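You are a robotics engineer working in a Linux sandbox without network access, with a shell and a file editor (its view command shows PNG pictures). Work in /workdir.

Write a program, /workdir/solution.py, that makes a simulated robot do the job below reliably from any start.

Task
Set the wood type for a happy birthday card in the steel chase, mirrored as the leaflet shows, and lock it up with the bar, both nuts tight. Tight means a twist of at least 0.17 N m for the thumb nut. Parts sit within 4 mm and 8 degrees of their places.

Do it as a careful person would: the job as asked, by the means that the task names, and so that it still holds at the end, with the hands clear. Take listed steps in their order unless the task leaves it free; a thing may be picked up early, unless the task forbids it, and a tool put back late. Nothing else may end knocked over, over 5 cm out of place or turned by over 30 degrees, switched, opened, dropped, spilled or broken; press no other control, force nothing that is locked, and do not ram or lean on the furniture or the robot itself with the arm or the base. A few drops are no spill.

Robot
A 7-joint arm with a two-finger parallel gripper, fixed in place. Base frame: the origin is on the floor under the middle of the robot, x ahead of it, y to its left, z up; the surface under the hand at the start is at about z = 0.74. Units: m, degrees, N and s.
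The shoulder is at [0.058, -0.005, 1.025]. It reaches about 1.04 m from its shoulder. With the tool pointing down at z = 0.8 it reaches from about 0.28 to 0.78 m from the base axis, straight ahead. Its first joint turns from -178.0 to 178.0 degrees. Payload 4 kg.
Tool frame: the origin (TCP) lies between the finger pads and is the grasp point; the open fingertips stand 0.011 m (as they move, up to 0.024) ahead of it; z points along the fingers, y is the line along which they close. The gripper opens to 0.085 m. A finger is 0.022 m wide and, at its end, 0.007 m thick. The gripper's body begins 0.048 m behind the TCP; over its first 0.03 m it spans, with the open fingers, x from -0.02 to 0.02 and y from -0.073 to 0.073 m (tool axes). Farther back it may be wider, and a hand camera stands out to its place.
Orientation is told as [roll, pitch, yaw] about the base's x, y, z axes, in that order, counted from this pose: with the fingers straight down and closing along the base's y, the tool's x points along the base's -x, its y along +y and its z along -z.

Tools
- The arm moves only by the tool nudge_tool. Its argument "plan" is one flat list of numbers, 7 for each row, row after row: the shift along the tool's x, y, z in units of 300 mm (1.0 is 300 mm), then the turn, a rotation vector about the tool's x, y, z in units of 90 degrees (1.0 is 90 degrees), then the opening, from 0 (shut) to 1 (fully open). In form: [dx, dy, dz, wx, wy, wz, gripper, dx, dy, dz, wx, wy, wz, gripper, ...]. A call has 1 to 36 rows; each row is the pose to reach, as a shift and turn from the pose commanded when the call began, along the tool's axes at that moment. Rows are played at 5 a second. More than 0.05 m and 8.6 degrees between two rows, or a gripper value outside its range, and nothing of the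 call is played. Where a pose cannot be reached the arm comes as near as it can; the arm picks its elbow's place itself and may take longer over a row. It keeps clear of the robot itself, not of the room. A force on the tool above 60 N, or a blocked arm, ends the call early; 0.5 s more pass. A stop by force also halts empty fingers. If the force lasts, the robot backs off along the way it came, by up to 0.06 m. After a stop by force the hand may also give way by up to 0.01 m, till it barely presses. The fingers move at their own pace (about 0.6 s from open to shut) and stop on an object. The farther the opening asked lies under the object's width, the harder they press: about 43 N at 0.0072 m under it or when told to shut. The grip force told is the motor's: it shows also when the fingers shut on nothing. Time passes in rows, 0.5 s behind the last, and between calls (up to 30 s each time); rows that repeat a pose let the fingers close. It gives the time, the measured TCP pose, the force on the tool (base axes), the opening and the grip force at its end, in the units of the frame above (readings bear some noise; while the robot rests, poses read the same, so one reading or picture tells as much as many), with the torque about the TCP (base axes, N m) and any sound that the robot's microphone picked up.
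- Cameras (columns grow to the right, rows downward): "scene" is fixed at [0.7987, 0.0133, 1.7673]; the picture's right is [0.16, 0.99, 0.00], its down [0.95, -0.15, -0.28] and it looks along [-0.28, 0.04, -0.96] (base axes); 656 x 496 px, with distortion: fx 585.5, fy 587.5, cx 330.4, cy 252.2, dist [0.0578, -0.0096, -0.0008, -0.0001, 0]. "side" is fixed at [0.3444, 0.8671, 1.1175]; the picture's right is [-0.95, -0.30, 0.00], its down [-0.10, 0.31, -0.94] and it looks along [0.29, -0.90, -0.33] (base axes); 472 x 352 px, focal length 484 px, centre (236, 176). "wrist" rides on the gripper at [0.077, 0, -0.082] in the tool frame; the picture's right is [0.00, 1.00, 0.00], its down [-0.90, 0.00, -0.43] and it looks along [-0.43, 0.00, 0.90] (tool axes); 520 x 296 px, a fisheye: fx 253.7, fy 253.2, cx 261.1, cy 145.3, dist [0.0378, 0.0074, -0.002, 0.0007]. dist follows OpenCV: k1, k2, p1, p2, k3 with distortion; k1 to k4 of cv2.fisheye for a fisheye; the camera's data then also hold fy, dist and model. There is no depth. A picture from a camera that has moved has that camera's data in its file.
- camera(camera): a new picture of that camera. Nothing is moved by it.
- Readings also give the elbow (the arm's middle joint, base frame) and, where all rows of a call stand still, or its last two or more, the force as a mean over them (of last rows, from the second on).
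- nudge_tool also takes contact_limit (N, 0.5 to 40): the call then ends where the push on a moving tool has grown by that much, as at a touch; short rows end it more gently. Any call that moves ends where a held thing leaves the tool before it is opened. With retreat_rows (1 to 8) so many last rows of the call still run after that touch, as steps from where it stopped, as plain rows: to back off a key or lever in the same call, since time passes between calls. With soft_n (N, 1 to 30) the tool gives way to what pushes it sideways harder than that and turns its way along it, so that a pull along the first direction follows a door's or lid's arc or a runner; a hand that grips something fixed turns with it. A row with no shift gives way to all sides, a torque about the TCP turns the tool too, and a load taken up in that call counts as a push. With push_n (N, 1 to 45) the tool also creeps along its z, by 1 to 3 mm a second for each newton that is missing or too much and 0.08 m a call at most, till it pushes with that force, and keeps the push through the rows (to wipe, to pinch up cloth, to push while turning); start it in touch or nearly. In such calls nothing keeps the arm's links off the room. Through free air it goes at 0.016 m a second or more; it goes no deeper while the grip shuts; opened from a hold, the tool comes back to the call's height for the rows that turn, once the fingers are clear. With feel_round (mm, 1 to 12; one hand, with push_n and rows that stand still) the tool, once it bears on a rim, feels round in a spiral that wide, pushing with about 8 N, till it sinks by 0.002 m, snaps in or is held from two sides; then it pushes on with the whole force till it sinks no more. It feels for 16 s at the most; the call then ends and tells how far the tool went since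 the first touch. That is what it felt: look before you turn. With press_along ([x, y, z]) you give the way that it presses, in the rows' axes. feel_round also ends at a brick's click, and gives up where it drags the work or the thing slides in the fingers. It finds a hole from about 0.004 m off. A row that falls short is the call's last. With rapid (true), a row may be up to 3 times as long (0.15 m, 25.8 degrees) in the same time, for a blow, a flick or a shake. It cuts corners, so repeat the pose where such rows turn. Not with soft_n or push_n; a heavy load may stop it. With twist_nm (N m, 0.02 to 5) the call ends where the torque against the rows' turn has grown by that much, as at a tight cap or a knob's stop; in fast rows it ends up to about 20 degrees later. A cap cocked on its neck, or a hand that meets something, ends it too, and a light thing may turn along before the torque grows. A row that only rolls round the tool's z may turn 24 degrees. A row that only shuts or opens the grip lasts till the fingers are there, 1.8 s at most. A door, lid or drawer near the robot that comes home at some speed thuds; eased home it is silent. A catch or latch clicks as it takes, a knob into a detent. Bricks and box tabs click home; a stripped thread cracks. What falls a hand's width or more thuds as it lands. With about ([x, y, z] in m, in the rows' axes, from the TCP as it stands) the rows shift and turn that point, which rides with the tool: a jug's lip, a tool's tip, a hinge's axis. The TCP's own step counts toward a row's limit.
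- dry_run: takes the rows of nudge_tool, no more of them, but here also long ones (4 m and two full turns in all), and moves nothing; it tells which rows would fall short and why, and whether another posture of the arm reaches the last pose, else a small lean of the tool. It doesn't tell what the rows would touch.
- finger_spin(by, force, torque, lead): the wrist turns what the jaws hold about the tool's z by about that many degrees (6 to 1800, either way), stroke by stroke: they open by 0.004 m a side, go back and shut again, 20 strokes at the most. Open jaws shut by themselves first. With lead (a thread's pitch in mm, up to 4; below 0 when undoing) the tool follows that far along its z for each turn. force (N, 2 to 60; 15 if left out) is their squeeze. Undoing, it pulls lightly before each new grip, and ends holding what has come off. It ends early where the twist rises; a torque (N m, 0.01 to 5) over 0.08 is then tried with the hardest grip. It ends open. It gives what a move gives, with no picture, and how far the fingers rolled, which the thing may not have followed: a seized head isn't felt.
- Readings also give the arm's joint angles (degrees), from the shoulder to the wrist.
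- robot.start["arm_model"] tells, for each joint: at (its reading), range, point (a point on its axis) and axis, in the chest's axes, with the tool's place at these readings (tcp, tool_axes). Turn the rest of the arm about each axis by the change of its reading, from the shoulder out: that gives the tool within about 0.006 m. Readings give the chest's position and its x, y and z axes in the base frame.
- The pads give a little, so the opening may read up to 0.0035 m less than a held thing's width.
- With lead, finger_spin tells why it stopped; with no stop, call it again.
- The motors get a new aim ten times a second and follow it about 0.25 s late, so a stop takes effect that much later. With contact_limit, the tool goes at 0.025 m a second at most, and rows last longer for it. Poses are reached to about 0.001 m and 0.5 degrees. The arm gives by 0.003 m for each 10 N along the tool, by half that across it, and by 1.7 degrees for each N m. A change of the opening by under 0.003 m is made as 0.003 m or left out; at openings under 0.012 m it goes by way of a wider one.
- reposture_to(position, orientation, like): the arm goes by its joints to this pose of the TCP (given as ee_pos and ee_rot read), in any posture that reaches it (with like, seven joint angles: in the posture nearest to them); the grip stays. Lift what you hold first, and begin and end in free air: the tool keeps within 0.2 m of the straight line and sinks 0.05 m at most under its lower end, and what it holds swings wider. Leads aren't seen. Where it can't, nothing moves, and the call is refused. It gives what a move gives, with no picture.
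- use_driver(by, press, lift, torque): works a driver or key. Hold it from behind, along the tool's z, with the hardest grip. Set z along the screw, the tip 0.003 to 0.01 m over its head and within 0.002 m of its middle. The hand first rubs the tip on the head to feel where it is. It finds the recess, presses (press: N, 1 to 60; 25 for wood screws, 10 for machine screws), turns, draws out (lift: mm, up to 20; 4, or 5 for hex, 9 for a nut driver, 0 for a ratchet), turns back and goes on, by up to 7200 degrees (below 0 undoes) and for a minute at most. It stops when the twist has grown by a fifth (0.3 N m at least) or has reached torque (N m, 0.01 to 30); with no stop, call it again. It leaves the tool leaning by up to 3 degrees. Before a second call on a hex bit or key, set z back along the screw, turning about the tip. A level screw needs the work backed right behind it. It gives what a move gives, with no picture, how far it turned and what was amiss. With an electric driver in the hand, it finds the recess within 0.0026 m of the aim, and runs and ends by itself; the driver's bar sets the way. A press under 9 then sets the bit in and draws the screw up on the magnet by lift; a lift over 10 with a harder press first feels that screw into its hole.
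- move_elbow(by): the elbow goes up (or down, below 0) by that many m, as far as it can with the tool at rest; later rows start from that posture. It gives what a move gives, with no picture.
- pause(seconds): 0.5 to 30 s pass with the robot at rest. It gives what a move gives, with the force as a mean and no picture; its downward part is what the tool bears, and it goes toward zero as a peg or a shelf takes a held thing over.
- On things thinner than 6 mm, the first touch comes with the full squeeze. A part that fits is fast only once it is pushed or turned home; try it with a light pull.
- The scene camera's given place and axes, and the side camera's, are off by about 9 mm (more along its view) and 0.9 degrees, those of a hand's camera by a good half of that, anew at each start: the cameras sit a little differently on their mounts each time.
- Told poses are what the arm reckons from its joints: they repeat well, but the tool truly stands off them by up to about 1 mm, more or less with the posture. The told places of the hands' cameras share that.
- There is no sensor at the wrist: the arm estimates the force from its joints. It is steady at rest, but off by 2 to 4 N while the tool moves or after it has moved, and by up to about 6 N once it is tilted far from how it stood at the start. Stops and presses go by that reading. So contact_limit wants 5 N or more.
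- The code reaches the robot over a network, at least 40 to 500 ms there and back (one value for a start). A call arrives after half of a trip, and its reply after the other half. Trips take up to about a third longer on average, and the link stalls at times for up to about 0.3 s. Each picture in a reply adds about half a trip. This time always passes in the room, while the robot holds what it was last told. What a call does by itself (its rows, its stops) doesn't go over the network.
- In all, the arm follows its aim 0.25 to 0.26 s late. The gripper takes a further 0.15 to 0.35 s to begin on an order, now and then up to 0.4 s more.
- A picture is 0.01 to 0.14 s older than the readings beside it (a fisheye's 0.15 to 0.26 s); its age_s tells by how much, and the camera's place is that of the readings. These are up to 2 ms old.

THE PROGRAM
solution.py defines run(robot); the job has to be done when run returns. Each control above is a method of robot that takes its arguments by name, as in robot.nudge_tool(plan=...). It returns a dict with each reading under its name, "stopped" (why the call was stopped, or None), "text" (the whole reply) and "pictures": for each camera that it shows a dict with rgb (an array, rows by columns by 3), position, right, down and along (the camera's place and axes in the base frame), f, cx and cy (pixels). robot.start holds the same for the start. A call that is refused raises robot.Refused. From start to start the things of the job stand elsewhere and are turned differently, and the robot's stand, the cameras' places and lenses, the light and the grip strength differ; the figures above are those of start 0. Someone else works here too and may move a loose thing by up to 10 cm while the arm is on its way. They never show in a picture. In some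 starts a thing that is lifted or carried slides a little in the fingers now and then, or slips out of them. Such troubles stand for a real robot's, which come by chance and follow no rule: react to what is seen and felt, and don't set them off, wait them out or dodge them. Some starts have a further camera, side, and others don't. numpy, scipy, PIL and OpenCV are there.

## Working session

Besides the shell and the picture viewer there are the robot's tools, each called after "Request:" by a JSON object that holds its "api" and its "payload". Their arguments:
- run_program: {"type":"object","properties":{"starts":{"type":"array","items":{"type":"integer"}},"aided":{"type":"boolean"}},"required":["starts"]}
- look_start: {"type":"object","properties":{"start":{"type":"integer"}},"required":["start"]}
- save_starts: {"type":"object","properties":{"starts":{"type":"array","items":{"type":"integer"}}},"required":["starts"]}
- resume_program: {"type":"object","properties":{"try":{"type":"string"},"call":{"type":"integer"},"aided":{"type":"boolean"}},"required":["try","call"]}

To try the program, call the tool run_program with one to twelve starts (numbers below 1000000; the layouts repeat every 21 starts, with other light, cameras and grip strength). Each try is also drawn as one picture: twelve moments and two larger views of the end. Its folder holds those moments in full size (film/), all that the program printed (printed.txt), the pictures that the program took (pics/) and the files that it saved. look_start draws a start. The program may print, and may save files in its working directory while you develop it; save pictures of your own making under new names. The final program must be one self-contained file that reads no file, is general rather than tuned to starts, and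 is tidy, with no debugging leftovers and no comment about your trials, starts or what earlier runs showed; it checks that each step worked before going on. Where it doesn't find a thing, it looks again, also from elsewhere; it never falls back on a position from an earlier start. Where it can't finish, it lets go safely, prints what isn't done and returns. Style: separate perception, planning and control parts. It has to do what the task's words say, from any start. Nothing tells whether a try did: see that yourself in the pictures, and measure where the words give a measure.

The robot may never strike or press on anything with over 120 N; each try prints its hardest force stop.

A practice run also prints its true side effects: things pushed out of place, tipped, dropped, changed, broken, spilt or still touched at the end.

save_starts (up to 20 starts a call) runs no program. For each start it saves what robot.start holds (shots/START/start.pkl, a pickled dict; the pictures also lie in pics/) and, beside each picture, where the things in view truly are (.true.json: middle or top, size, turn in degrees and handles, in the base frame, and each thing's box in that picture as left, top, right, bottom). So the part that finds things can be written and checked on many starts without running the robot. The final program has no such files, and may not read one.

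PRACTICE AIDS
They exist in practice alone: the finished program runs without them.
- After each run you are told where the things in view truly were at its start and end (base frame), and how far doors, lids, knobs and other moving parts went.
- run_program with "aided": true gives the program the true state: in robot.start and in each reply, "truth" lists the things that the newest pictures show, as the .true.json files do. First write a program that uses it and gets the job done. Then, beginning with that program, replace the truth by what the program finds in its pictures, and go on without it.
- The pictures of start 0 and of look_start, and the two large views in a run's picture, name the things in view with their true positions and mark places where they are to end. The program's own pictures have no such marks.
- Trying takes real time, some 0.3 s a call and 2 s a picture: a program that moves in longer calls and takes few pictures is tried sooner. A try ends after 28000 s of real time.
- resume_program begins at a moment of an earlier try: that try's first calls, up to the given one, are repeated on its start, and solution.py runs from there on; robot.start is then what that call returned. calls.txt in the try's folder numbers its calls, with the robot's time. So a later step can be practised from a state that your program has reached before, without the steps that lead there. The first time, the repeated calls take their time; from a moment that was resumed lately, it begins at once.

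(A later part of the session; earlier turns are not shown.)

View /workdir/tmp/a.png

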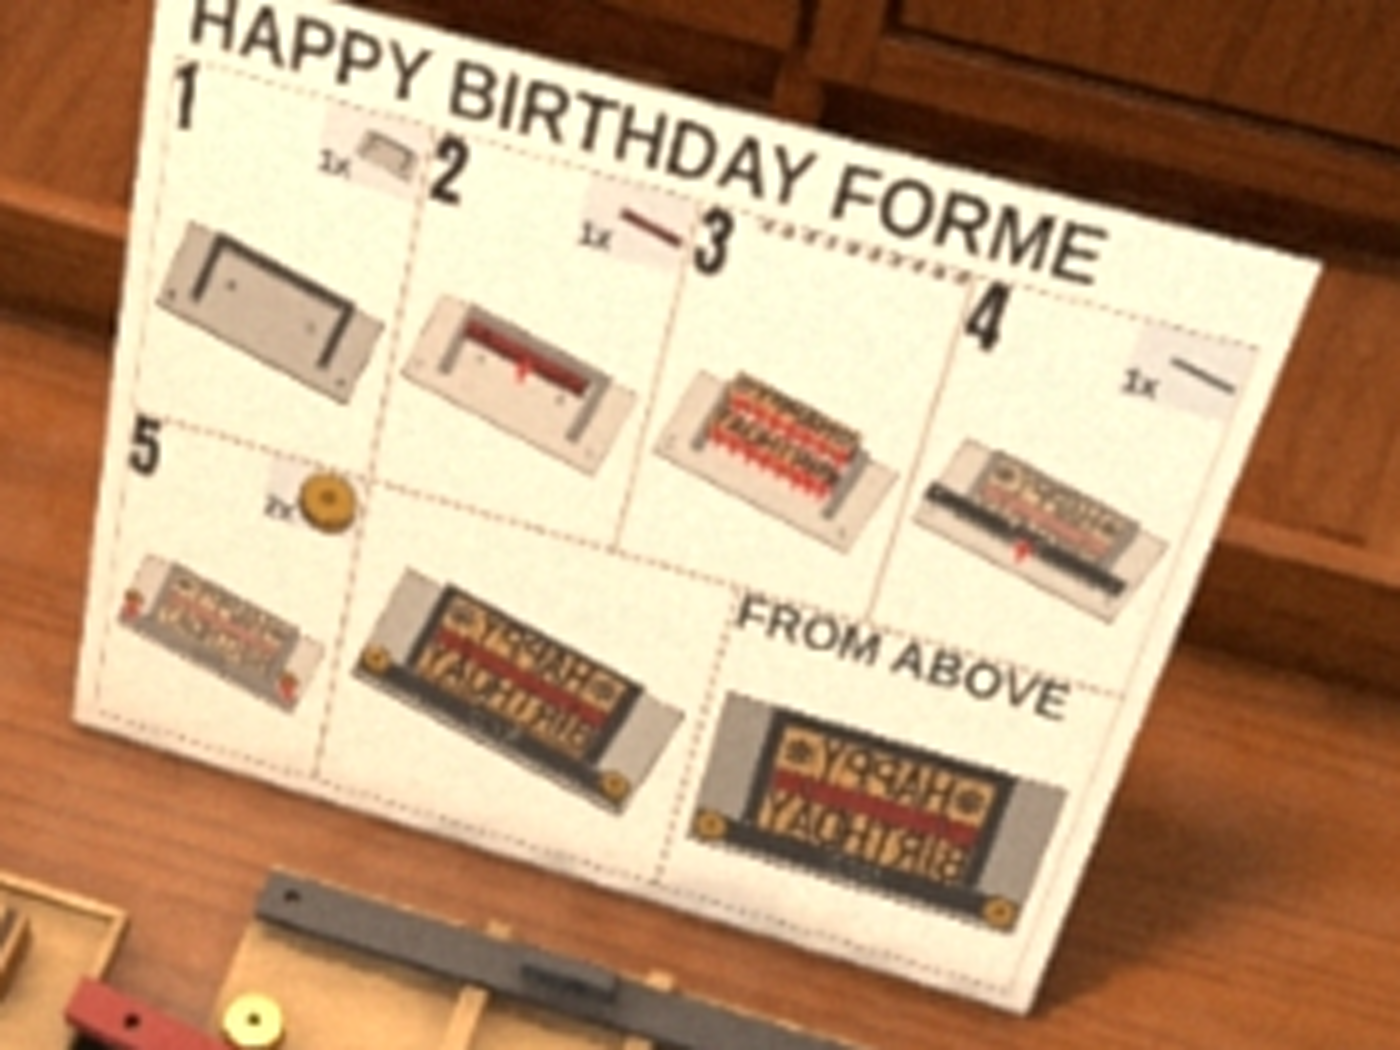

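```bash
cd /workdir; cat > solution.py <<'E'
import numpy as np, pickle, time
from scipy.spatial.transform import Rotation as Rot
R0=np.diag([-1.,1,-1])
def rot_of(rpy): return Rot.from_euler('xyz',rpy,degrees=True).as_matrix()@R0
class Arm:
    def __init__(s,robot):
        s.r=robot; s.last=robot.start
        s.p=np.array(robot.start['ee_pos']); s.R=rot_of(robot.start['ee_rot']); s.g=1.0
    def go(s,p,R,g=None,step=0.04,**kw):
        p=np.array(p,float); g=s.g if g is None else g
        d=s.R.T@(p-s.p); w=Rot.from_matrix(s.R.T@R).as_rotvec(degrees=True)
        n=int(max(1,np.ceil(np.linalg.norm(d)/step),np.ceil(np.linalg.norm(w)/8)))
        rows=[]
        for i in range(1,n+1): rows+=[*(d*i/n/0.3),*(w*i/n/90),g]
        rows+=rows[-7:]
        r=s.r.nudge_tool(plan=[float(x) for x in rows],**kw)
        s.p,s.R,s.g=p,R,g; s.last=r
        print('go',p.round(4),r['text'].replace('\n',' | '),list(r['pictures']))
        return r
def run(robot):
    a=Arm(robot); log=[]
    def shot(tag):
        r=robot.camera(camera='wrist'); log.append((tag,r))
    print(dir(robot))
    # look straight down: tool pitched so that the camera is vertical
    for tag,p,rpy,g in [('chase',[0.55,0.04,0.93],[0,0,0],1),('chase2',[0.56,0.04,0.85],[0,0,0],1),
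        ('stud',[0.52,0.16,0.80],[0,0,0],1),('pin',[0.58,0.09,0.80],[0,0,0],1),
        ('bar',[0.70,0.04,0.86],[0,0,0],1),('bar2',[0.70,0.12,0.81],[0,0,0],1),
        ('trayL',[0.66,0.32,0.88],[0,0,0],1),('trayL2',[0.65,0.325,0.82],[0,0,0],0.6),
        ('trayR',[0.66,-0.23,0.88],[0,0,0],0.6),('trayR2',[0.66,-0.23,0.88],[0,0,0],0.0),
        ('leaf',[0.72,0.10,0.98],[0,-30,0],0.0),('leaf2',[0.76,0.12,0.95],[0,-25,0],1),('leaf3',[0.76,-0.04,0.95],[0,-25,0],1),('leaf4',[0.76,-0.04,0.87],[0,-25,0],1),('leaf5',[0.76,0.12,0.87],[0,-25,0],1),
        ('side',[0.56,0.04,0.83],[0,-35,0],1)]:
        a.go(p,rot_of(rpy),g); shot(tag)
    print(log[-1][1].keys(), log[-1][1]['text'])
    pickle.dump(log,open('log.pkl','wb'))
E
```

```text
(no output)
```

Request:
{"api": "run_program", "payload": {"starts": [0], "aided": true}}

```text
start 0: the program ran to its end; ended at 29 s after 32 calls; force stops 0; side effects: none; picture: runs/003_start0/film.png
truly, at the start (base frame, m): type chase middle [0.574, 0.042, 0.751], turned -90.0 degrees; daisy block middle [0.65, 0.377, 0.757], turned -87.0 degrees; letter h block middle [0.59, 0.273, 0.757], turned -89.0 degrees; letter a block middle [0.65, 0.325, 0.757], turned -92.0 degrees; letter p block middle [0.579, 0.389, 0.757], turned 142.0 degrees; letter p block middle [0.641, -0.285, 0.757], turned -97.0 degrees; letter y block middle [0.65, 0.273, 0.757], turned -90.0 degrees; daisy block middle [0.648, -0.181, 0.757], turned -94.0 degrees; letter b block middle [0.581, -0.28, 0.757], turned -96.0 degrees; letter i block middle [0.728, 0.275, 0.757], turned 169.0 degrees; letter r block middle [0.588, -0.163, 0.757], turned -151.0 degrees; letter t block middle [0.71, 0.325, 0.757], turned -93.0 degrees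; letter h block middle [0.644, -0.233, 0.757], turned -92.0 degrees; letter d block middle [0.59, 0.325, 0.757], turned -91.0 degrees; letter a block middle [0.716, -0.293, 0.757], turned -19.0 degrees; letter y block middle [0.744, -0.117, 0.752], turned -106.0 degrees
truly, at the end (base frame, m): type chase middle [0.574, 0.042, 0.751], turned -90.0 degrees; daisy block middle [0.65, 0.377, 0.757], turned -87.0 degrees; letter h block middle [0.59, 0.273, 0.757], turned -89.0 degrees; letter a block middle [0.65, 0.325, 0.757], turned -92.0 degrees; letter p block middle [0.579, 0.389, 0.757], turned 142.0 degrees; letter p block middle [0.641, -0.285, 0.757], turned -97.0 degrees; letter y block middle [0.65, 0.273, 0.757], turned -90.0 degrees; daisy block middle [0.648, -0.181, 0.757], turned -94.0 degrees; letter b block middle [0.581, -0.28, 0.757], turned -96.0 degrees; letter i block middle [0.728, 0.275, 0.757], turned 169.0 degrees; letter r block middle [0.588, -0.163, 0.757], turned -151.0 degrees; letter t block middle [0.71, 0.325, 0.757], turned -93.0 degrees; letter h block middle [0.644, -0.233, 0.757], turned -92.0 degrees; letter d block middle [0.59, 0.325, 0.757], turned -91.0 degrees; letter a block middle [0.716, -0.293, 0.757], turned -19.0 degrees; letter y block middle [0.744, -0.117, 0.752], turned -106.0 degrees
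chest position: [0.0, 0.0, 1.0247] | chest axes: [[1.0, 0.0001, 0.0], [-0.0001, 1.0, 0.0], [0.0, 0.0, 1.0]] []
go [0.76 0.12 0.95] time_s: 21.8 | ee_pos: [0.7596, 0.1195, 0.9493] | ee_rot: [0.1, -24.9, 0.1] | wrist_force: [-1.9, 0.4, 0.5] | moment: [-0.04, -0.14, -0.13] | opening: 0.0848 | gripper_force: 0.2 | joint angles: [-14.1, 57.6, -65.5, 65.3, 68.3, 66.5, 133.6] | elbow: [0.4, -0.0952, 1.255] | joints allow a turn about the tool's z of: [360.0, -40.0] | chest position: [0.0, 0.0, 1.0247] | chest axes: [[1.0, 0.0, 0.0], [0.0, 1.0, 0.0], [0.0, 0.0, 1.0]] []
go [ 0.76 -0.04  0.95] time_s: 23.6 | ee_pos: [0.7596, -0.0406, 0.9499] | ee_rot: [0.1, -24.9, 0.1] | wrist_force: [-1.9, 1.2, 0.6] | moment: [-0.19, -0.07, -0.3] | opening: 0.0848 | gripper_force: 0.2 | joint angles: [-32.1, 58.6, -70.0, 68.1, 66.5, 64.0, 147.7] | elbow: [0.3562, -0.1968, 1.249] | joints allow a turn about the tool's z of: [360.0, -30.0] | chest position: [0.0, 0.0, 1.0247] | chest axes: [[1.0, -0.0001, 0.0], [0.0001, 1.0, 0.0], [0.0, 0.0, 1.0]] []
go [ 0.76 -0.04  0.87] time_s: 24.8 | ee_pos: [0.7594, -0.0403, 0.8705] | ee_rot: [0.1, -25.0, 0.1] | wrist_force: [-0.5, 0.6, -0.9] | moment: [-0.08, -0.07, -0.14] | opening: 0.0848 | gripper_force: 0.0 | joint angles: [-32.3, 63.3, -65.6, 74.2, 72.3, 56.0, 141.7] | elbow: [0.371, -0.2071, 1.2189] | joints allow a turn about the tool's z of: [360.0, -30.0] | chest position: [0.0, 0.0, 1.0247] | chest axes: [[1.0, 0.0, 0.0], [0.0, 1.0, 0.0], [0.0, 0.0, 1.0]] []
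go [0.76 0.12 0.87] time_s: 26.5 | ee_pos: [0.76, 0.1202, 0.8702] | ee_rot: [0.0, -24.9, 0.1] | wrist_force: [-2.4, 0.2, -0.5] | moment: [0.0, -0.28, -0.14] | opening: 0.0848 | gripper_force: 0.1 | joint angles: [-14.4, 62.7, -62.2, 71.3, 74.5, 59.4, 126.8] | elbow: [0.4171, -0.1011, 1.2231] | joints allow a turn about the tool's z of: [360.0, -50.0] | chest position: [0.0, 0.0, 1.0247] | chest axes: [[1.0, 0.0002, 0.0], [-0.0002, 1.0, 0.0], [0.0, 0.0, 1.0]] []
go [0.56 0.04 0.83] time_s: 28.5 | ee_pos: [0.5596, 0.0396, 0.8303] | ee_rot: [-0.1, -35.1, 0.0] | wrist_force: [-1.0, 0.4, 0.5] | moment: [-0.1, 0.16, -0.18] | opening: 0.0848 | gripper_force: 0.0 | joint angles: [-33.0, 50.0, -59.6, 127.9, 117.1, 47.0, 70.3] | elbow: [0.323, -0.1811, 1.299] | joints allow a turn about the tool's z of: [280.0, -170.0] | chest position: [0.0, 0.0, 1.0247] | chest axes: [[1.0, 0.0, 0.0], [0.0, 1.0, 0.0], [0.0, 0.0, 1.0]] []
dict_keys(['stopped', 'text', 'taken', 'truth', 'pictures']) taken
```

```bash
cd /workdir; ls runs/003_start0 runs/003_start0/*/ | head -80; head -c 3000 runs/003_start0/printed.txt; head -20 runs/003_start0/calls.txt; python3 - <<'E'
import pickle,cv2,numpy as np,glob
f=glob.glob('/workdir/runs/003_start0/**/log.pkl',recursive=True)[0]
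log=pickle.load(open(f,'rb'))
ims=[]
for tag,r in log:
    im=r['pictures']['wrist']['rgb'][:,:,::-1]
    im=cv2.resize(im,None,fx=1.9,fy=1.9,interpolation=cv2.INTER_CUBIC); cv2.putText(im,tag,(5,20),0,0.7,(0,255,255),2); ims.append(im)
for k in range(0,16,6):
    g=ims[k:k+6]
    cv2.imwrite(f'/workdir/tmp/a{k//6}.png',np.vstack([np.hstack(g[i:i+2]) for i in range(0,len(g),2)]))
print({k:v for k,v in log[0][1]['pictures']['wrist'].items() if k!='rgb'})
print(log[0][1]['truth'])
E
```

```text
runs/003_start0:
calls.txt
film
film.png
log.pkl
pics
printed.txt
solution.py

runs/003_start0/film/:
00_0s.png
01_6s.png
02_6s.png
03_11s.png
04_11s.png
05_16s.png
06_16s.png
07_22s.png
08_22s.png
09_29s.png
10_29s.png
11_29s.png

runs/003_start0/pics/:
000_scene.json
000_scene.png
000_side.json
000_side.png
000_wrist.json
000_wrist.png
002_wrist.json
002_wrist.png
004_wrist.json
004_wrist.png
006_wrist.json
006_wrist.png
009_wrist.json
009_wrist.png
011_wrist.json
011_wrist.png
013_wrist.json
013_wrist.png
016_wrist.json
016_wrist.png
018_wrist.json
018_wrist.png
021_wrist.json
021_wrist.png
023_wrist.json
023_wrist.png
025_wrist.json
025_wrist.png
028_wrist.json
028_wrist.png
030_wrist.json
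030_wrist.png
032_wrist.json
032_wrist.png
034_wrist.json
034_wrist.png
037_wrist.json
037_wrist.png
['Refused', '__class__', '__delattr__', '__dict__', '__dir__', '__doc__', '__eq__', '__firstlineno__', '__format__', '__ge__', '__getattr__', '__getattribute__', '__getstate__', '__gt__', '__hash__', '__init__', '__init_subclass__', '__le__', '__lt__', '__module__', '__ne__', '__new__', '__reduce__', '__reduce_ex__', '__repr__', '__setattr__', '__sizeof__', '__static_attributes__', '__str__', '__subclasshook__', '__weakref__', '_answer', '_n', 'start']
go [0.55 0.04 0.93] time_s: 1.2 | ee_pos: [0.5497, 0.0398, 0.9301] | ee_rot: [0.0, 0.0, 0.1] | wrist_force: [-1.0, 2.1, 1.0] | moment: [-0.23, -0.03, -0.14] | opening: 0.0853 | gripper_force: 0.0 | joint angles: [-25.2, 40.9, -52.3, 86.2, 33.6, 69.5, 147.8] | elbow: [0.302, -0.1231, 1.3459] | joints allow a turn about the tool's z of: [360.0, -50.0] | chest position: [0.0, 0.0, 1.0247] | chest axes: [[1.0, 0.0, 0.0], [0.0, 1.0, 0.0], [0.0, 0.0, 1.0]] []
go [0.56 0.04 0.85] time_s: 2.6 | ee_pos: [0.5597, 0.0397, 0.8502] | ee_rot: [-0.1, 0.0, 0.1] | wrist_force: [-1.2, 0.2, 1.4] | moment: [-0.04, -0.14, 0.08] | opening: 0.0853 | gripper_force: 0.0 | joint angles: [-22.7, 47.5, -47.7, 90.3, 39.0, 60.1, 144.2] | elbow: [0.34, -0.125, 1.3129] | joints allow a turn about the tool's z of: [360.0, -50.0] | chest position: [0.0, 0.0, 1.0247] | chest axes: [[1.0, 0.0, 0.0], [0.0, 1.0, 0.0], [0.0, 0.0, 1.0]] []
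go [0.52 0.16 0.8 ] time_s: 4.2 | ee_pos: [0.5195, 0.1601, 0.7999] | ee_rot: [-0.1, -0.1, 0.2] | wrist_force: [-0.4, -0.3, -0.2] | moment: [0.08, -0.01, -0.08] | opening: 0.0853 | gripper_force: 0.0 | joint angles: [-6.7, 49.7, -43.5, 95.9, 42.0, 52.0, 126.4] | elbow: [0.3749, -0.0441, 1.3001] | joints allow a turn about the tool's z of: [360.0, -60.0] | chest position: [0.0, 0.0, 1.0247] | chest axes: [[1.0, 0.0001, 0.0], [-0.0001, 1.0, 0.0], [0.0, 0.0, 1.0]] []
go [0.58 0.09 0.8 ] time_s: 5.7 | ee_pos: [0.5802, 0.0892, 0.7999] | ee_rot: [0.0, 0.0, 0.1] | wrist_force: [-1.2, 1.7, -0.2] | moment: [-0.22, -0.11, -0.18] | opening: 0.0853 | gripper_force: 0.0 | joint angles: [-14.4, 53.7, -44.0, 86.8, 41.9, 56.9, 138.7] | elbow: [0.3841, -0.0911, 1.2772] | joints allow a turn about the tool's z of: [360.0, -50.0] | chest position: [0.0, 0.0, 1.0247] | chest axes: [[1.0, -0.0001, 0.0], [0.0001, 1.0, 0.0], [0.0, 0.0, 1.0]] []
go [0.7  0.04 0.86] time_s: 7.3 | ee_pos: [0.6998, 0.0398, 0.86] | ee_rot: [0.0, 0.0, 0.1] | wrist_force: [-1.0, 2.2, -1.6] | moment: [-0.33, 0.01, -0.04] | opening: 0.0853 | gripper_force: 0.0 | joint angles: [-12.1, 61.4, -44.7, 52.8, 39.1, 78.1, 157.4] | elbow: [0.417, -0.0841, 1.2299] | joints allow a turn about the tool's z of: [360.0, -20.0] | chest position: [0.0, 0.0, 1.0247] | chest axes: [[1.0, 0.0, 0.0], [0.0, 1.0, 0.0], [0.0, 0.0, 1.0]] []
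go [0.7  0.12 0.81] time_s: 8.7 | ee_pos: [0.6997, 0.1197, 0.8102] | ee_rot: [-0.1, -0.1, 0.1] | wrist_force: [-1.1, -0.5, -0.8] | moment: [0.12, -0.16, -0.12] | opening: 0.0853 | gripper_force: 0.1 | joint angles: [-4.2, 65.4, -42.5, 52.1 1.2 s nudge_tool
2 1.2 s camera
3 2.6 s nudge_tool
4 2.6 s camera
5 4.2 s nudge_tool
6 4.3 s camera
7 5.7 s nudge_tool
8 5.7 s camera
9 7.3 s nudge_tool
10 7.3 s camera
11 8.7 s nudge_tool
12 8.8 s camera
13 10.7 s nudge_tool
14 10.9 s camera
15 12.1 s nudge_tool
16 12.1 s camera
17 16.0 s nudge_tool
18 16.1 s camera
19 17.6 s nudge_tool
20 17.7 s camera
{'position': array([0.4732, 0.0399, 1.0117]), 'right': array([-1.5e-03,  1.0e+00, -9.0e-04]), 'down': array([0.902 , 0.0017, 0.4317]), 'along': array([ 4.317e-01, -1.000e-04, -9.020e-01]), 'f': 253.7, 'cx': 261.1, 'cy': 145.3, 'fy': 253.2, 'dist': array([ 0.0378,  0.0074, -0.002 ,  0.0007]), 'model': 'fisheye', 'age_s': 0.186}
[{'name': 'type chase', 'centre': [0.574, 0.042, 0.751], 'size': [0.27, 0.13, 0.022], 'yaw': -90.0, 'tilt': 0, 'foot_top_z': [0.74, 0.762]}, {'name': 'daisy block', 'centre': [0.65, 0.377, 0.757], 'size': [0.028, 0.034, 0.023], 'yaw': -87.0, 'tilt': 0, 'foot_top_z': [0.745, 0.768]}, {'name': 'letter h block', 'centre': [0.59, 0.273, 0.757], 'size': [0.022, 0.034, 0.023], 'yaw': -89.0, 'tilt': 0, 'foot_top_z': [0.745, 0.768]}, {'name': 'letter a block', 'centre': [0.65, 0.325, 0.757], 'size': [0.022, 0.034, 0.023], 'yaw': -92.0, 'tilt': 0, 'foot_top_z': [0.745, 0.768]}, {'name': 'letter p block', 'centre': [0.579, 0.389, 0.757], 'size': [0.022, 0.034, 0.023], 'yaw': 142.0, 'tilt': 0, 'foot_top_z': [0.745, 0.768]}, {'name': 'letter p block', 'centre': [0.641, -0.285, 0.757], 'size': [0.022, 0.034, 0.023], 'yaw': -97.0, 'tilt': 0, 'foot_top_z': [0.745, 0.768]}, {'name':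 'letter y block', 'centre': [0.65, 0.273, 0.757], 'size': [0.022, 0.034, 0.023], 'yaw': -90.0, 'tilt': 0, 'foot_top_z': [0.745, 0.768]}, {'name': 'daisy block', 'centre': [0.648, -0.181, 0.757], 'size': [0.028, 0.034, 0.023], 'yaw': -94.0, 'tilt': 0, 'foot_top_z': [0.745, 0.768]}, {'name': 'letter b block', 'centre': [0.581, -0.28, 0.757], 'size': [0.022, 0.034, 0.023], 'yaw': -96.0, 'tilt': 0, 'foot_top_z': [0.745, 0.768]}, {'name': 'letter i block', 'centre': [0.728, 0.275, 0.757], 'size': [0.013, 0.034, 0.023], 'yaw': 169.0, 'tilt': 0, 'foot_top_z': [0.745, 0.768]}, {'name': 'letter r block', 'centre': [0.588, -0.163, 0.757], 'size': [0.022, 0.034, 0.023], 'yaw': -151.0, 'tilt': 0, 'foot_top_z': [0.745, 0.768]}, {'name': 'letter t block', 'centre': [0.71, 0.325, 0.757], 'size': [0.022, 0.034, 0.023], 'yaw': -93.0, 'tilt': 0, 'foot_top_z': [0.745, 0.768]}, {'name': 'letter h block', 'centre': [0.644, -0.233, 0.757], 'size': [0.022, 0.034, 0.023], 'yaw': -92.0, 'tilt': 0, 'foot_top_z': [0.745, 0.768]}, {'name': 'letter d block', 'centre': [0.59, 0.325, 0.757], 'size': [0.022, 0.034, 0.023], 'yaw': -91.0, 'tilt': 0, 'foot_top_z': [0.745, 0.768]}, {'name': 'letter a block', 'centre': [0.716, -0.293, 0.757], 'size': [0.022, 0.034, 0.023], 'yaw': -19.0, 'tilt': 0, 'foot_top_z': [0.745, 0.768]}, {'name': 'letter y block', 'centre': [0.744, -0.117, 0.752], 'size': [0.022, 0.034, 0.023], 'yaw': -106.0, 'tilt': 0, 'foot_top_z': [0.74, 0.763]}]
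```

View /workdir/tmp/a0.png

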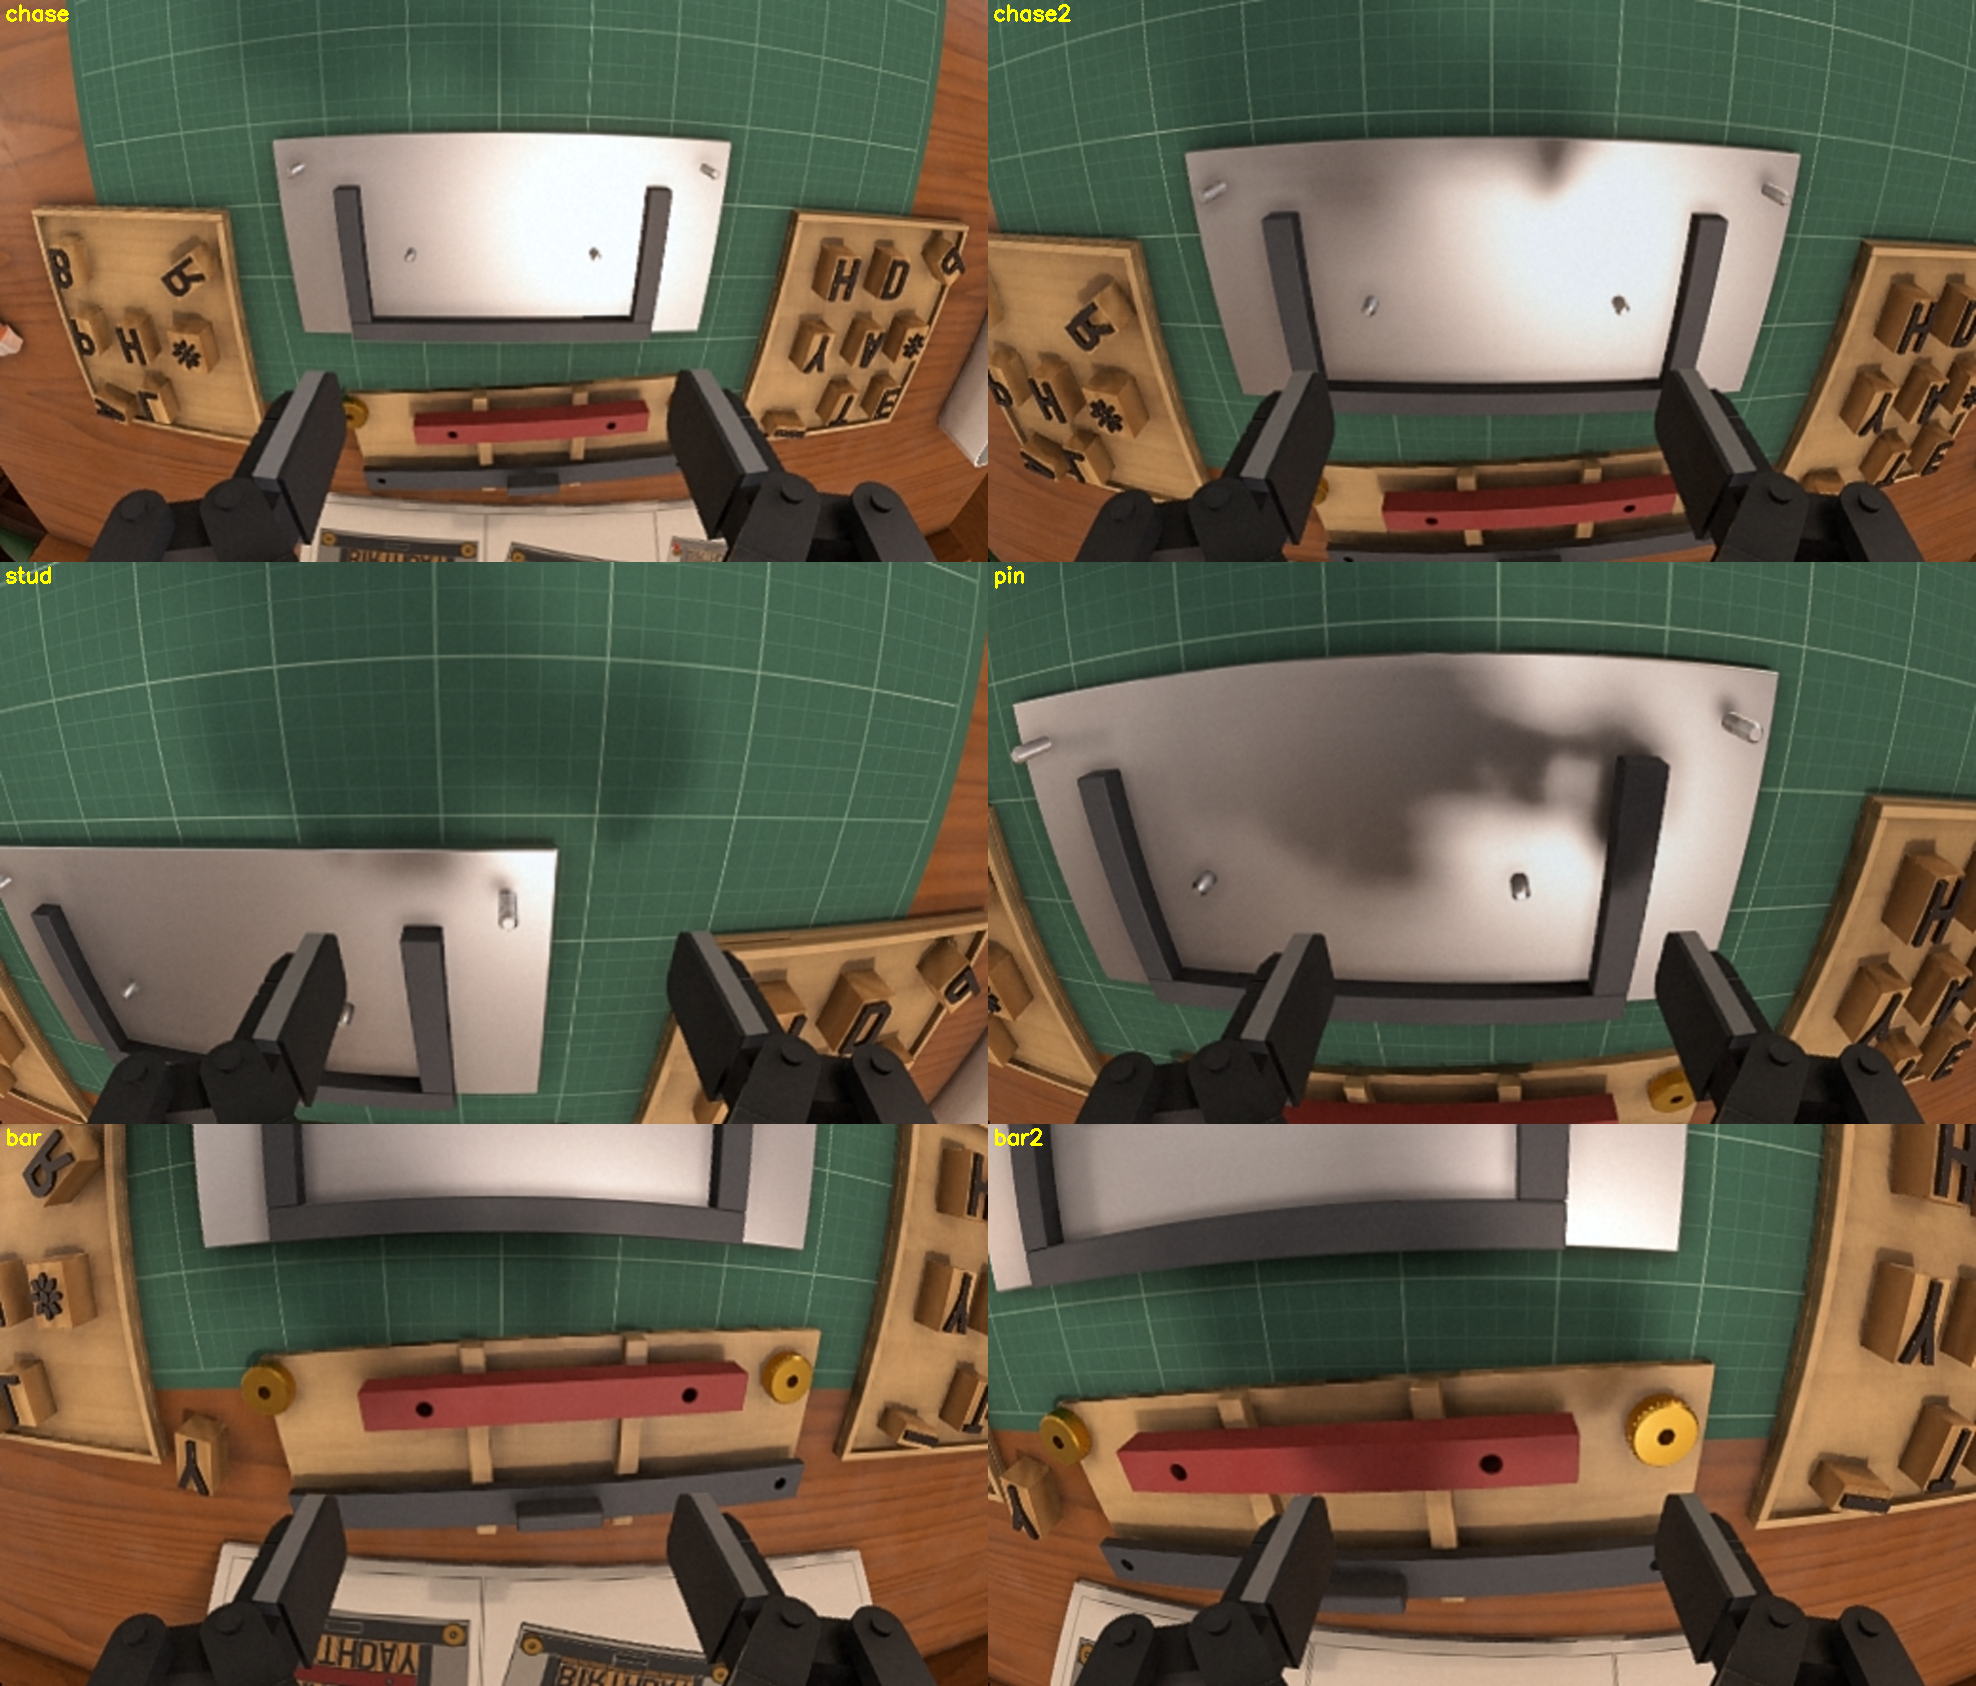

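View /workdir/tmp/a1.png

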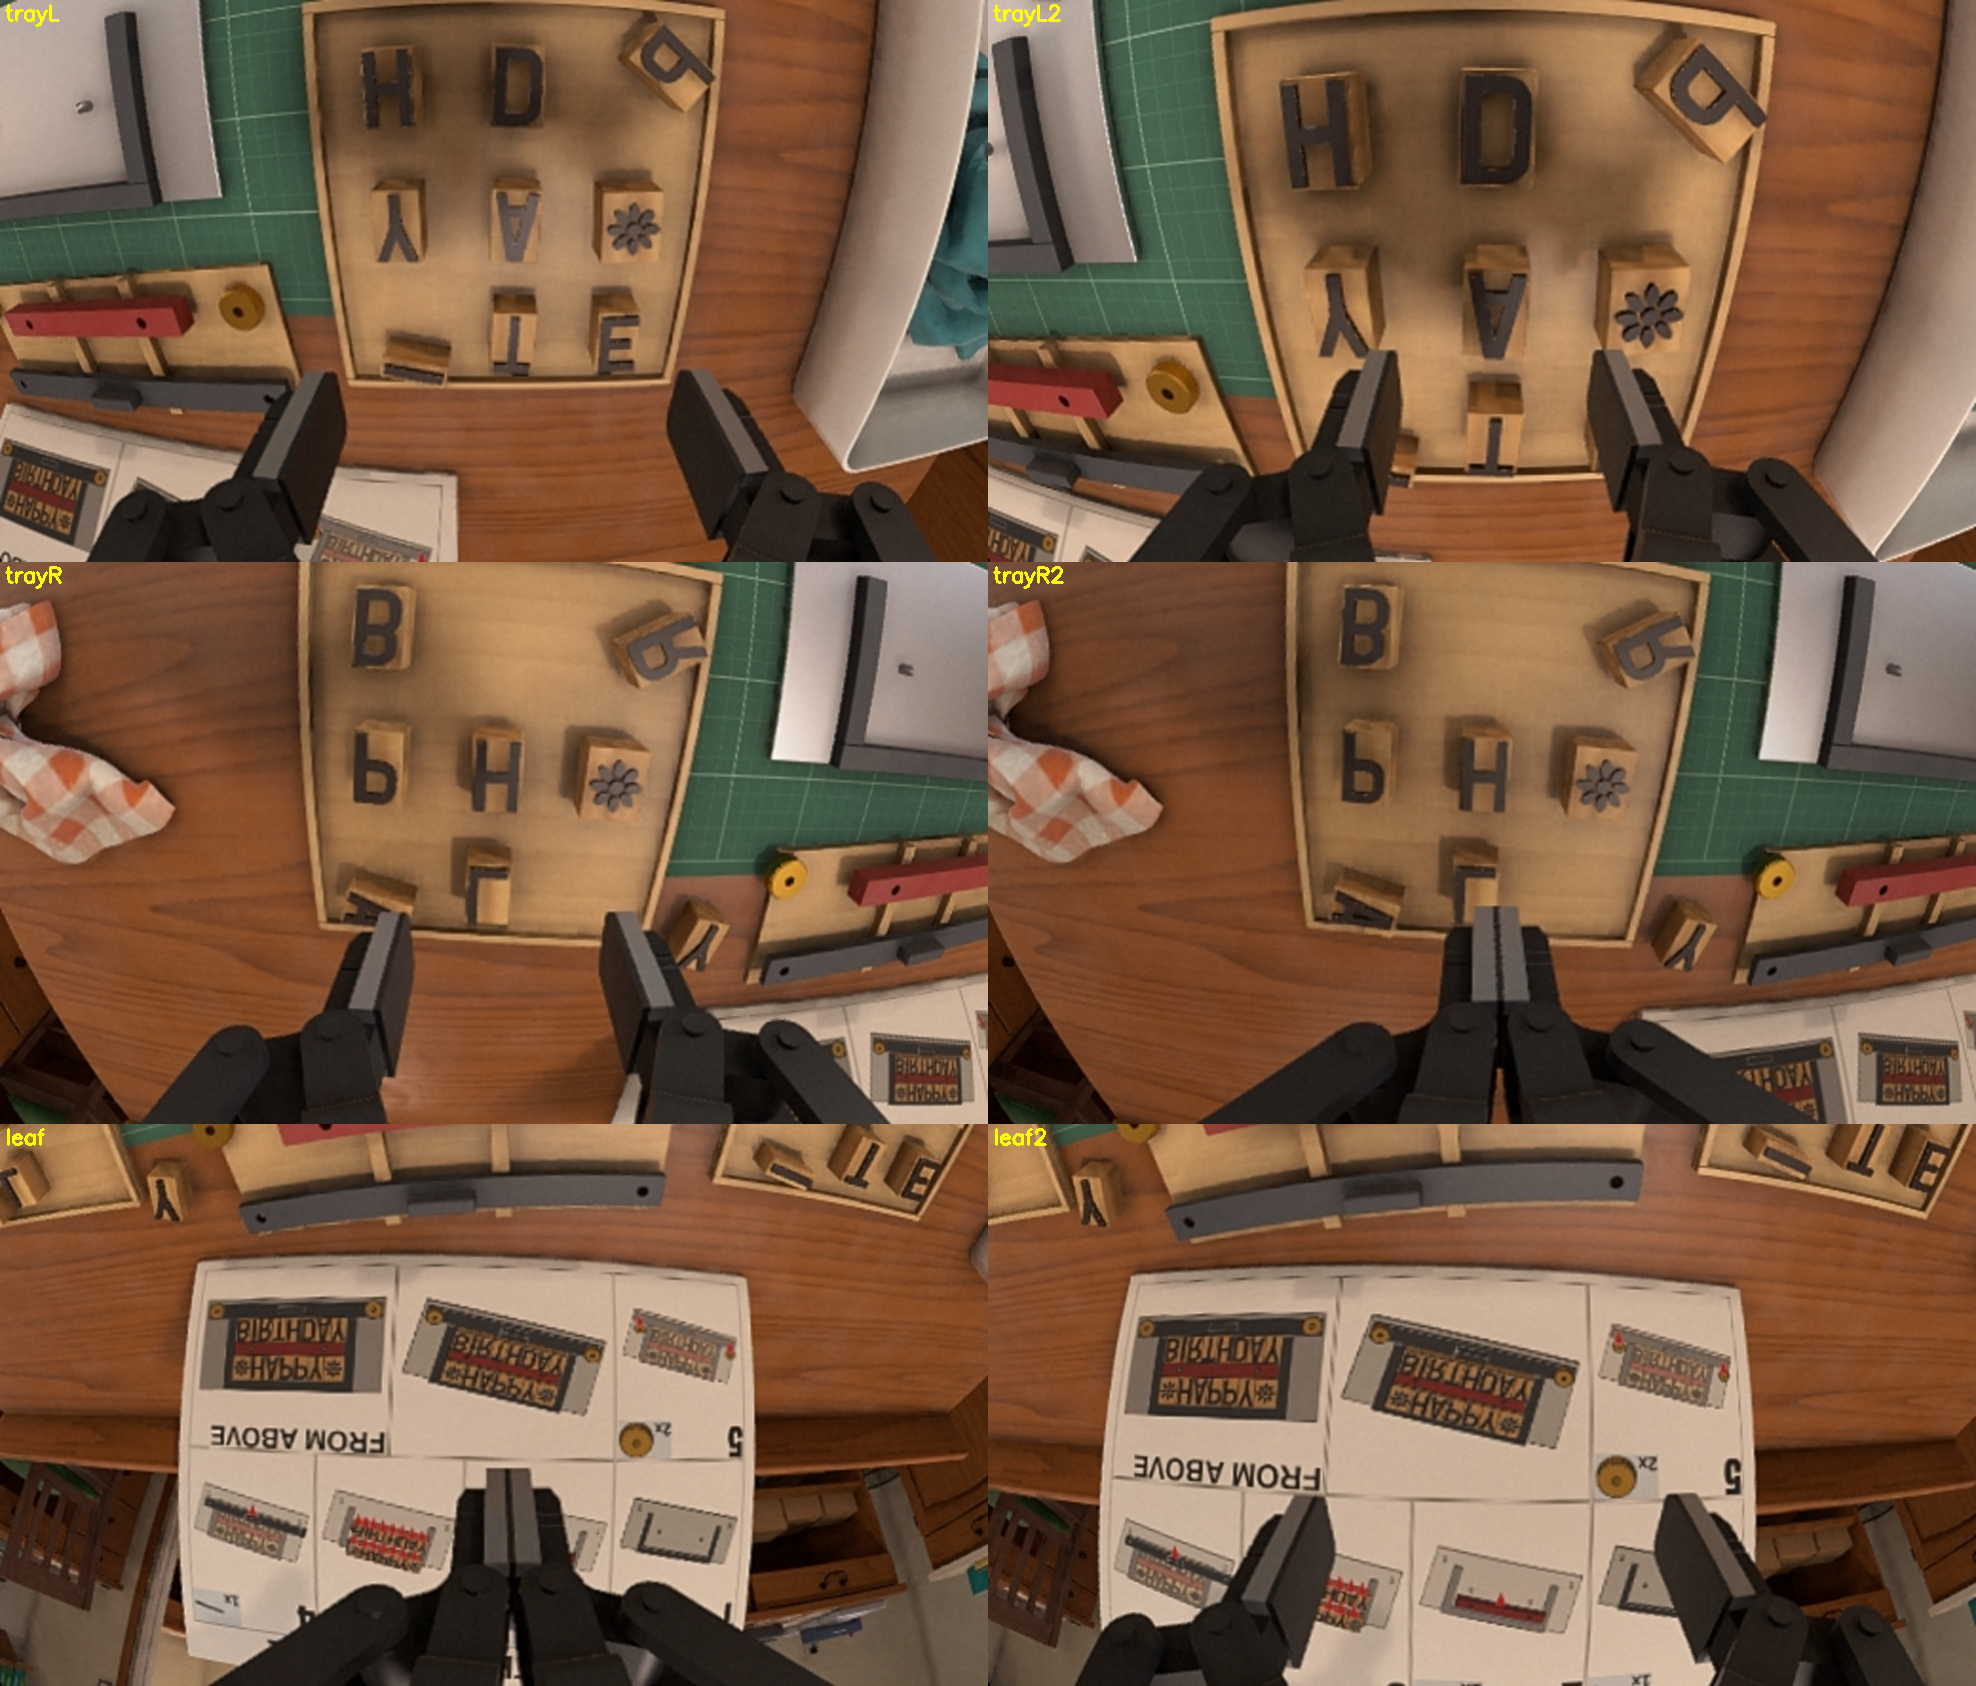

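View /workdir/tmp/a2.png

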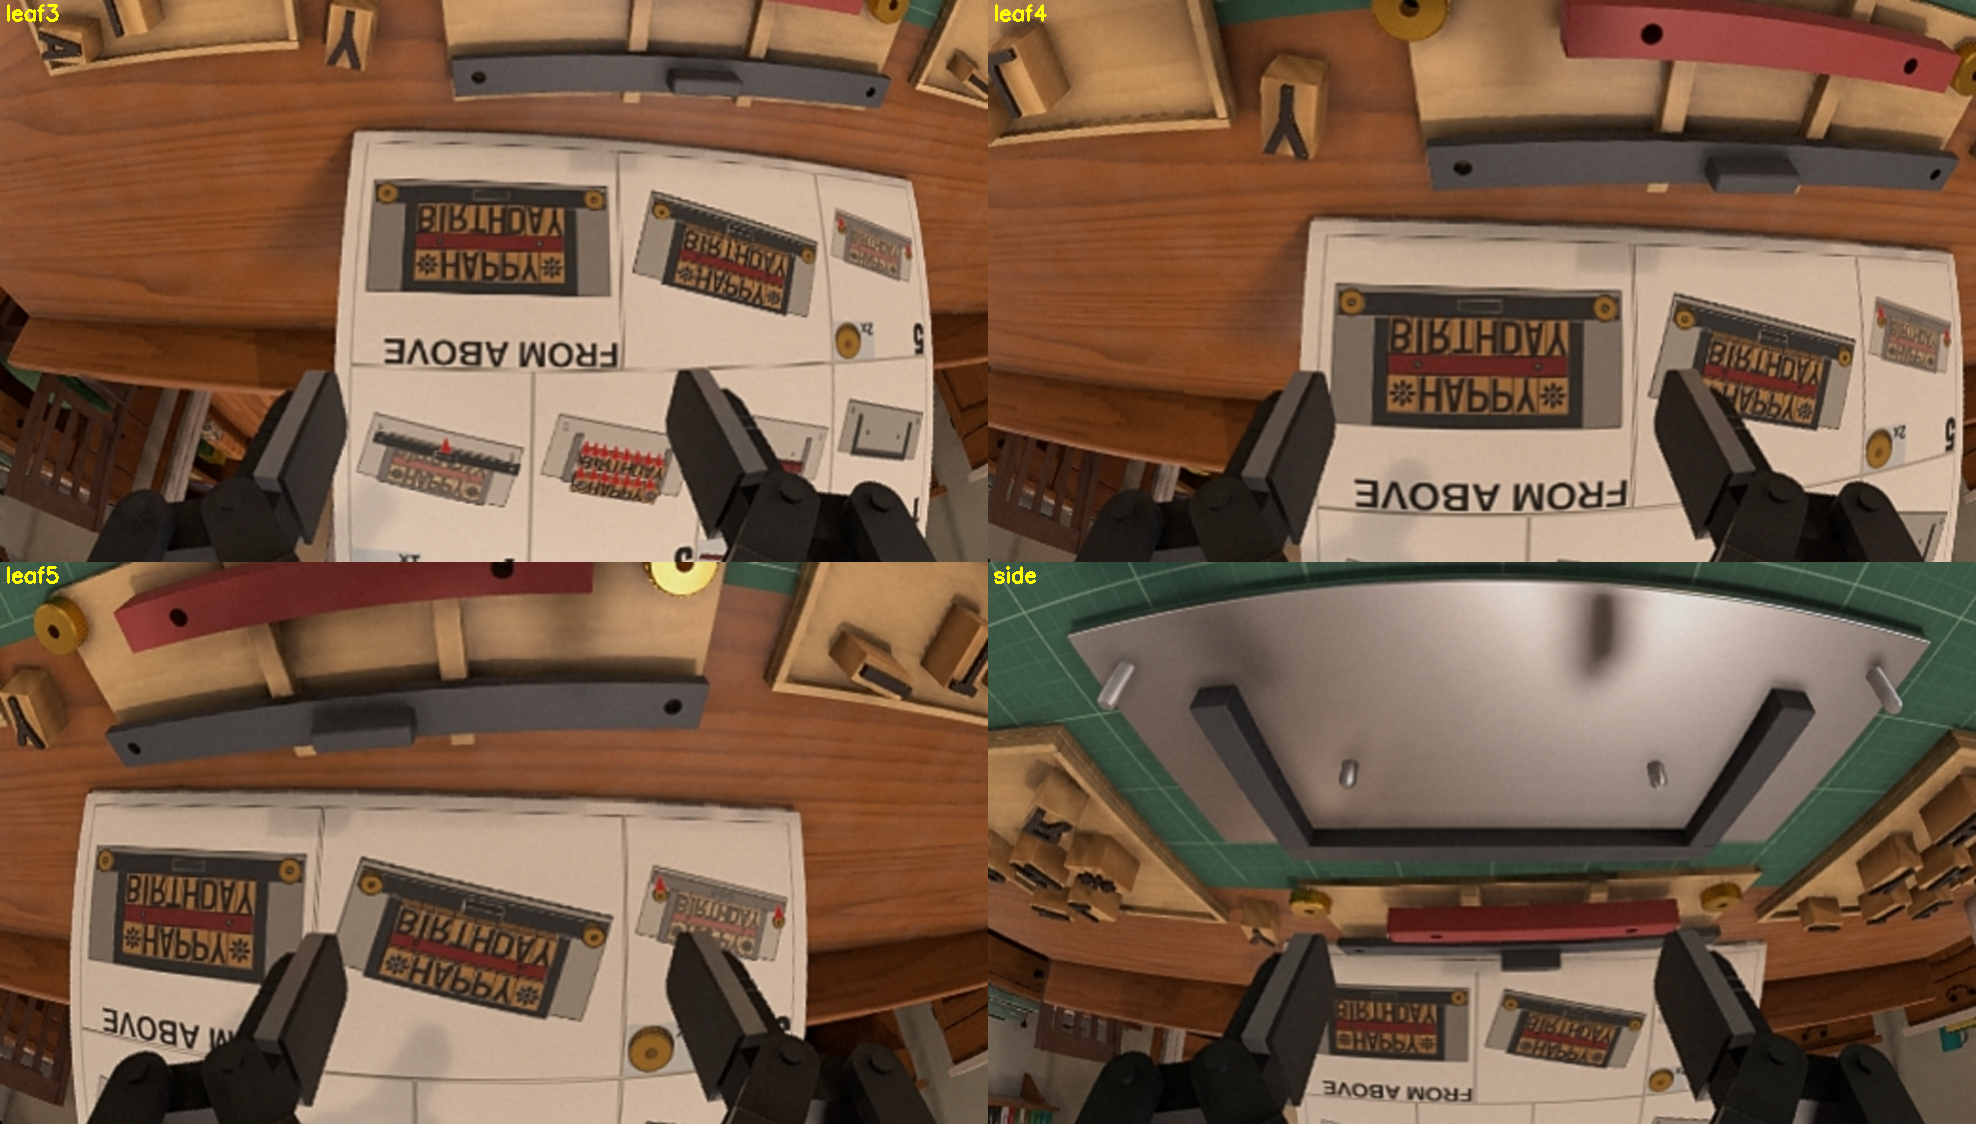

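```bash
cd /workdir; cat > explore_lib.py <<'E'
import numpy as np, pickle, time
from scipy.spatial.transform import Rotation as Rot
R0=np.diag([-1.,1,-1])
def rot_of(rpy): return Rot.from_euler('xyz',rpy,degrees=True).as_matrix()@R0
def RR(yaw,tilt=0): return Rot.from_euler('z',yaw,degrees=True).as_matrix()@Rot.from_euler('y',tilt,degrees=True).as_matrix()@R0
class Arm:
    def __init__(s,robot):
        s.r=robot; s.last=robot.start; s.log=[]
        s.p=np.array(robot.start['ee_pos']); s.yaw=robot.start['ee_rot'][2]; s.tilt=0; s.g=1.0
        s.R=rot_of(robot.start['ee_rot'])
    def go(s,p,yaw=None,tilt=0,g=None,step=0.04,hold=2,**kw):
        p=np.array(p,float); g=s.g if g is None else g; yaw=s.yaw if yaw is None else yaw
        n=int(max(1,np.ceil(np.linalg.norm(p-s.p)/step),np.ceil(np.hypot(yaw-s.yaw,tilt-s.tilt)/8)))
        poses=[(s.p+(p-s.p)*i/n,RR(s.yaw+(yaw-s.yaw)*i/n,s.tilt+(tilt-s.tilt)*i/n)) for i in range(1,n+1)]
        poses+=[poses[-1]]*hold
        for k in range(0,len(poses),20):
            rows=[]
            for q,R in poses[k:k+20]: rows+=[*(s.R.T@(q-s.p)/0.3),*(Rot.from_matrix(s.R.T@R).as_rotvec(degrees=True)/90),g]
            r=s.r.nudge_tool(plan=[float(x) for x in rows],**kw)
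            s.p,s.R=q,R
        s.yaw,s.tilt,s.g=yaw,tilt,g; s.last=r
        print('go',p.round(4),yaw,tilt,r['text'].split('chest')[0].replace('\n',' | '))
        return r
    def shot(s,tag):
        r=s.r.camera(camera='wrist'); s.log.append((tag,r,s.last)); return r
    def look(s,tag,target,yaw,dist,tilt=0,g=None):
        R=RR(yaw,tilt); along=R@np.array([-0.4317,0,0.902]); cam=np.array(target)-dist*along
        s.go(cam-R@np.array([0.077,0,-0.082]),yaw,tilt,g); s.shot(tag)
E
cat explore_lib.py > solution.py; cat >> solution.py <<'E'
def run(robot):
    a=Arm(robot)
    for i,yaw in enumerate([0,-45,-90,-135,-180,-225,-270,-300]):
        a.look('chase',[0.574,0.042,0.745],yaw,0.22+0.05*(i%2))
        if i==3: print(robot.move_elbow(by=0.3)['text'])
    for i,yaw in enumerate([-270,-180,-90]):
        a.look('chase',[0.574,0.042,0.745],yaw,0.2,tilt=20)
        a.look('chase',[0.574,0.042,0.745],yaw,0.2,tilt=-20)
        a.look('chase',[0.574,0.10,0.745],yaw,0.155)
        a.look('chase',[0.54,0.16,0.745],yaw,0.155)
        a.look('chase',[0.54,-0.07,0.745],yaw,0.155)
    for yaw in [-90,-270]:
        a.go([0.68,0.04,0.88],yaw)
        for y in [-0.07,0.04,0.14]:
            a.look('board',[0.72,y,0.76],yaw,0.16)
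    a.go([0.6,0.04,0.88],-90)
    for y in [-0.07,0.04,0.14]:
        a.look('board',[0.72,y,0.76],-20,0.16)
        a.look('board',[0.72,y,0.76],-20,0.19,tilt=-30)
    for x,y in [(0.62,0.30),(0.68,0.35),(0.61,-0.25),(0.68,-0.21)]:
        for yaw in ([-90,-180,-270] if x<0.65 else [-270,-180,-90]):
            a.look('tray',[x,y,0.768],yaw,0.15,tilt=0)
    a.go([0.42,0.04,0.86],-180)
    for g in [1,0.8,0.6,0.5,0.4,0.3,0.2,0.0]:
        a.go(a.p,g=g,hold=3); a.shot('fing')
    pickle.dump(a.log,open('log.pkl','wb'))
E
```

```text
(no output)
```

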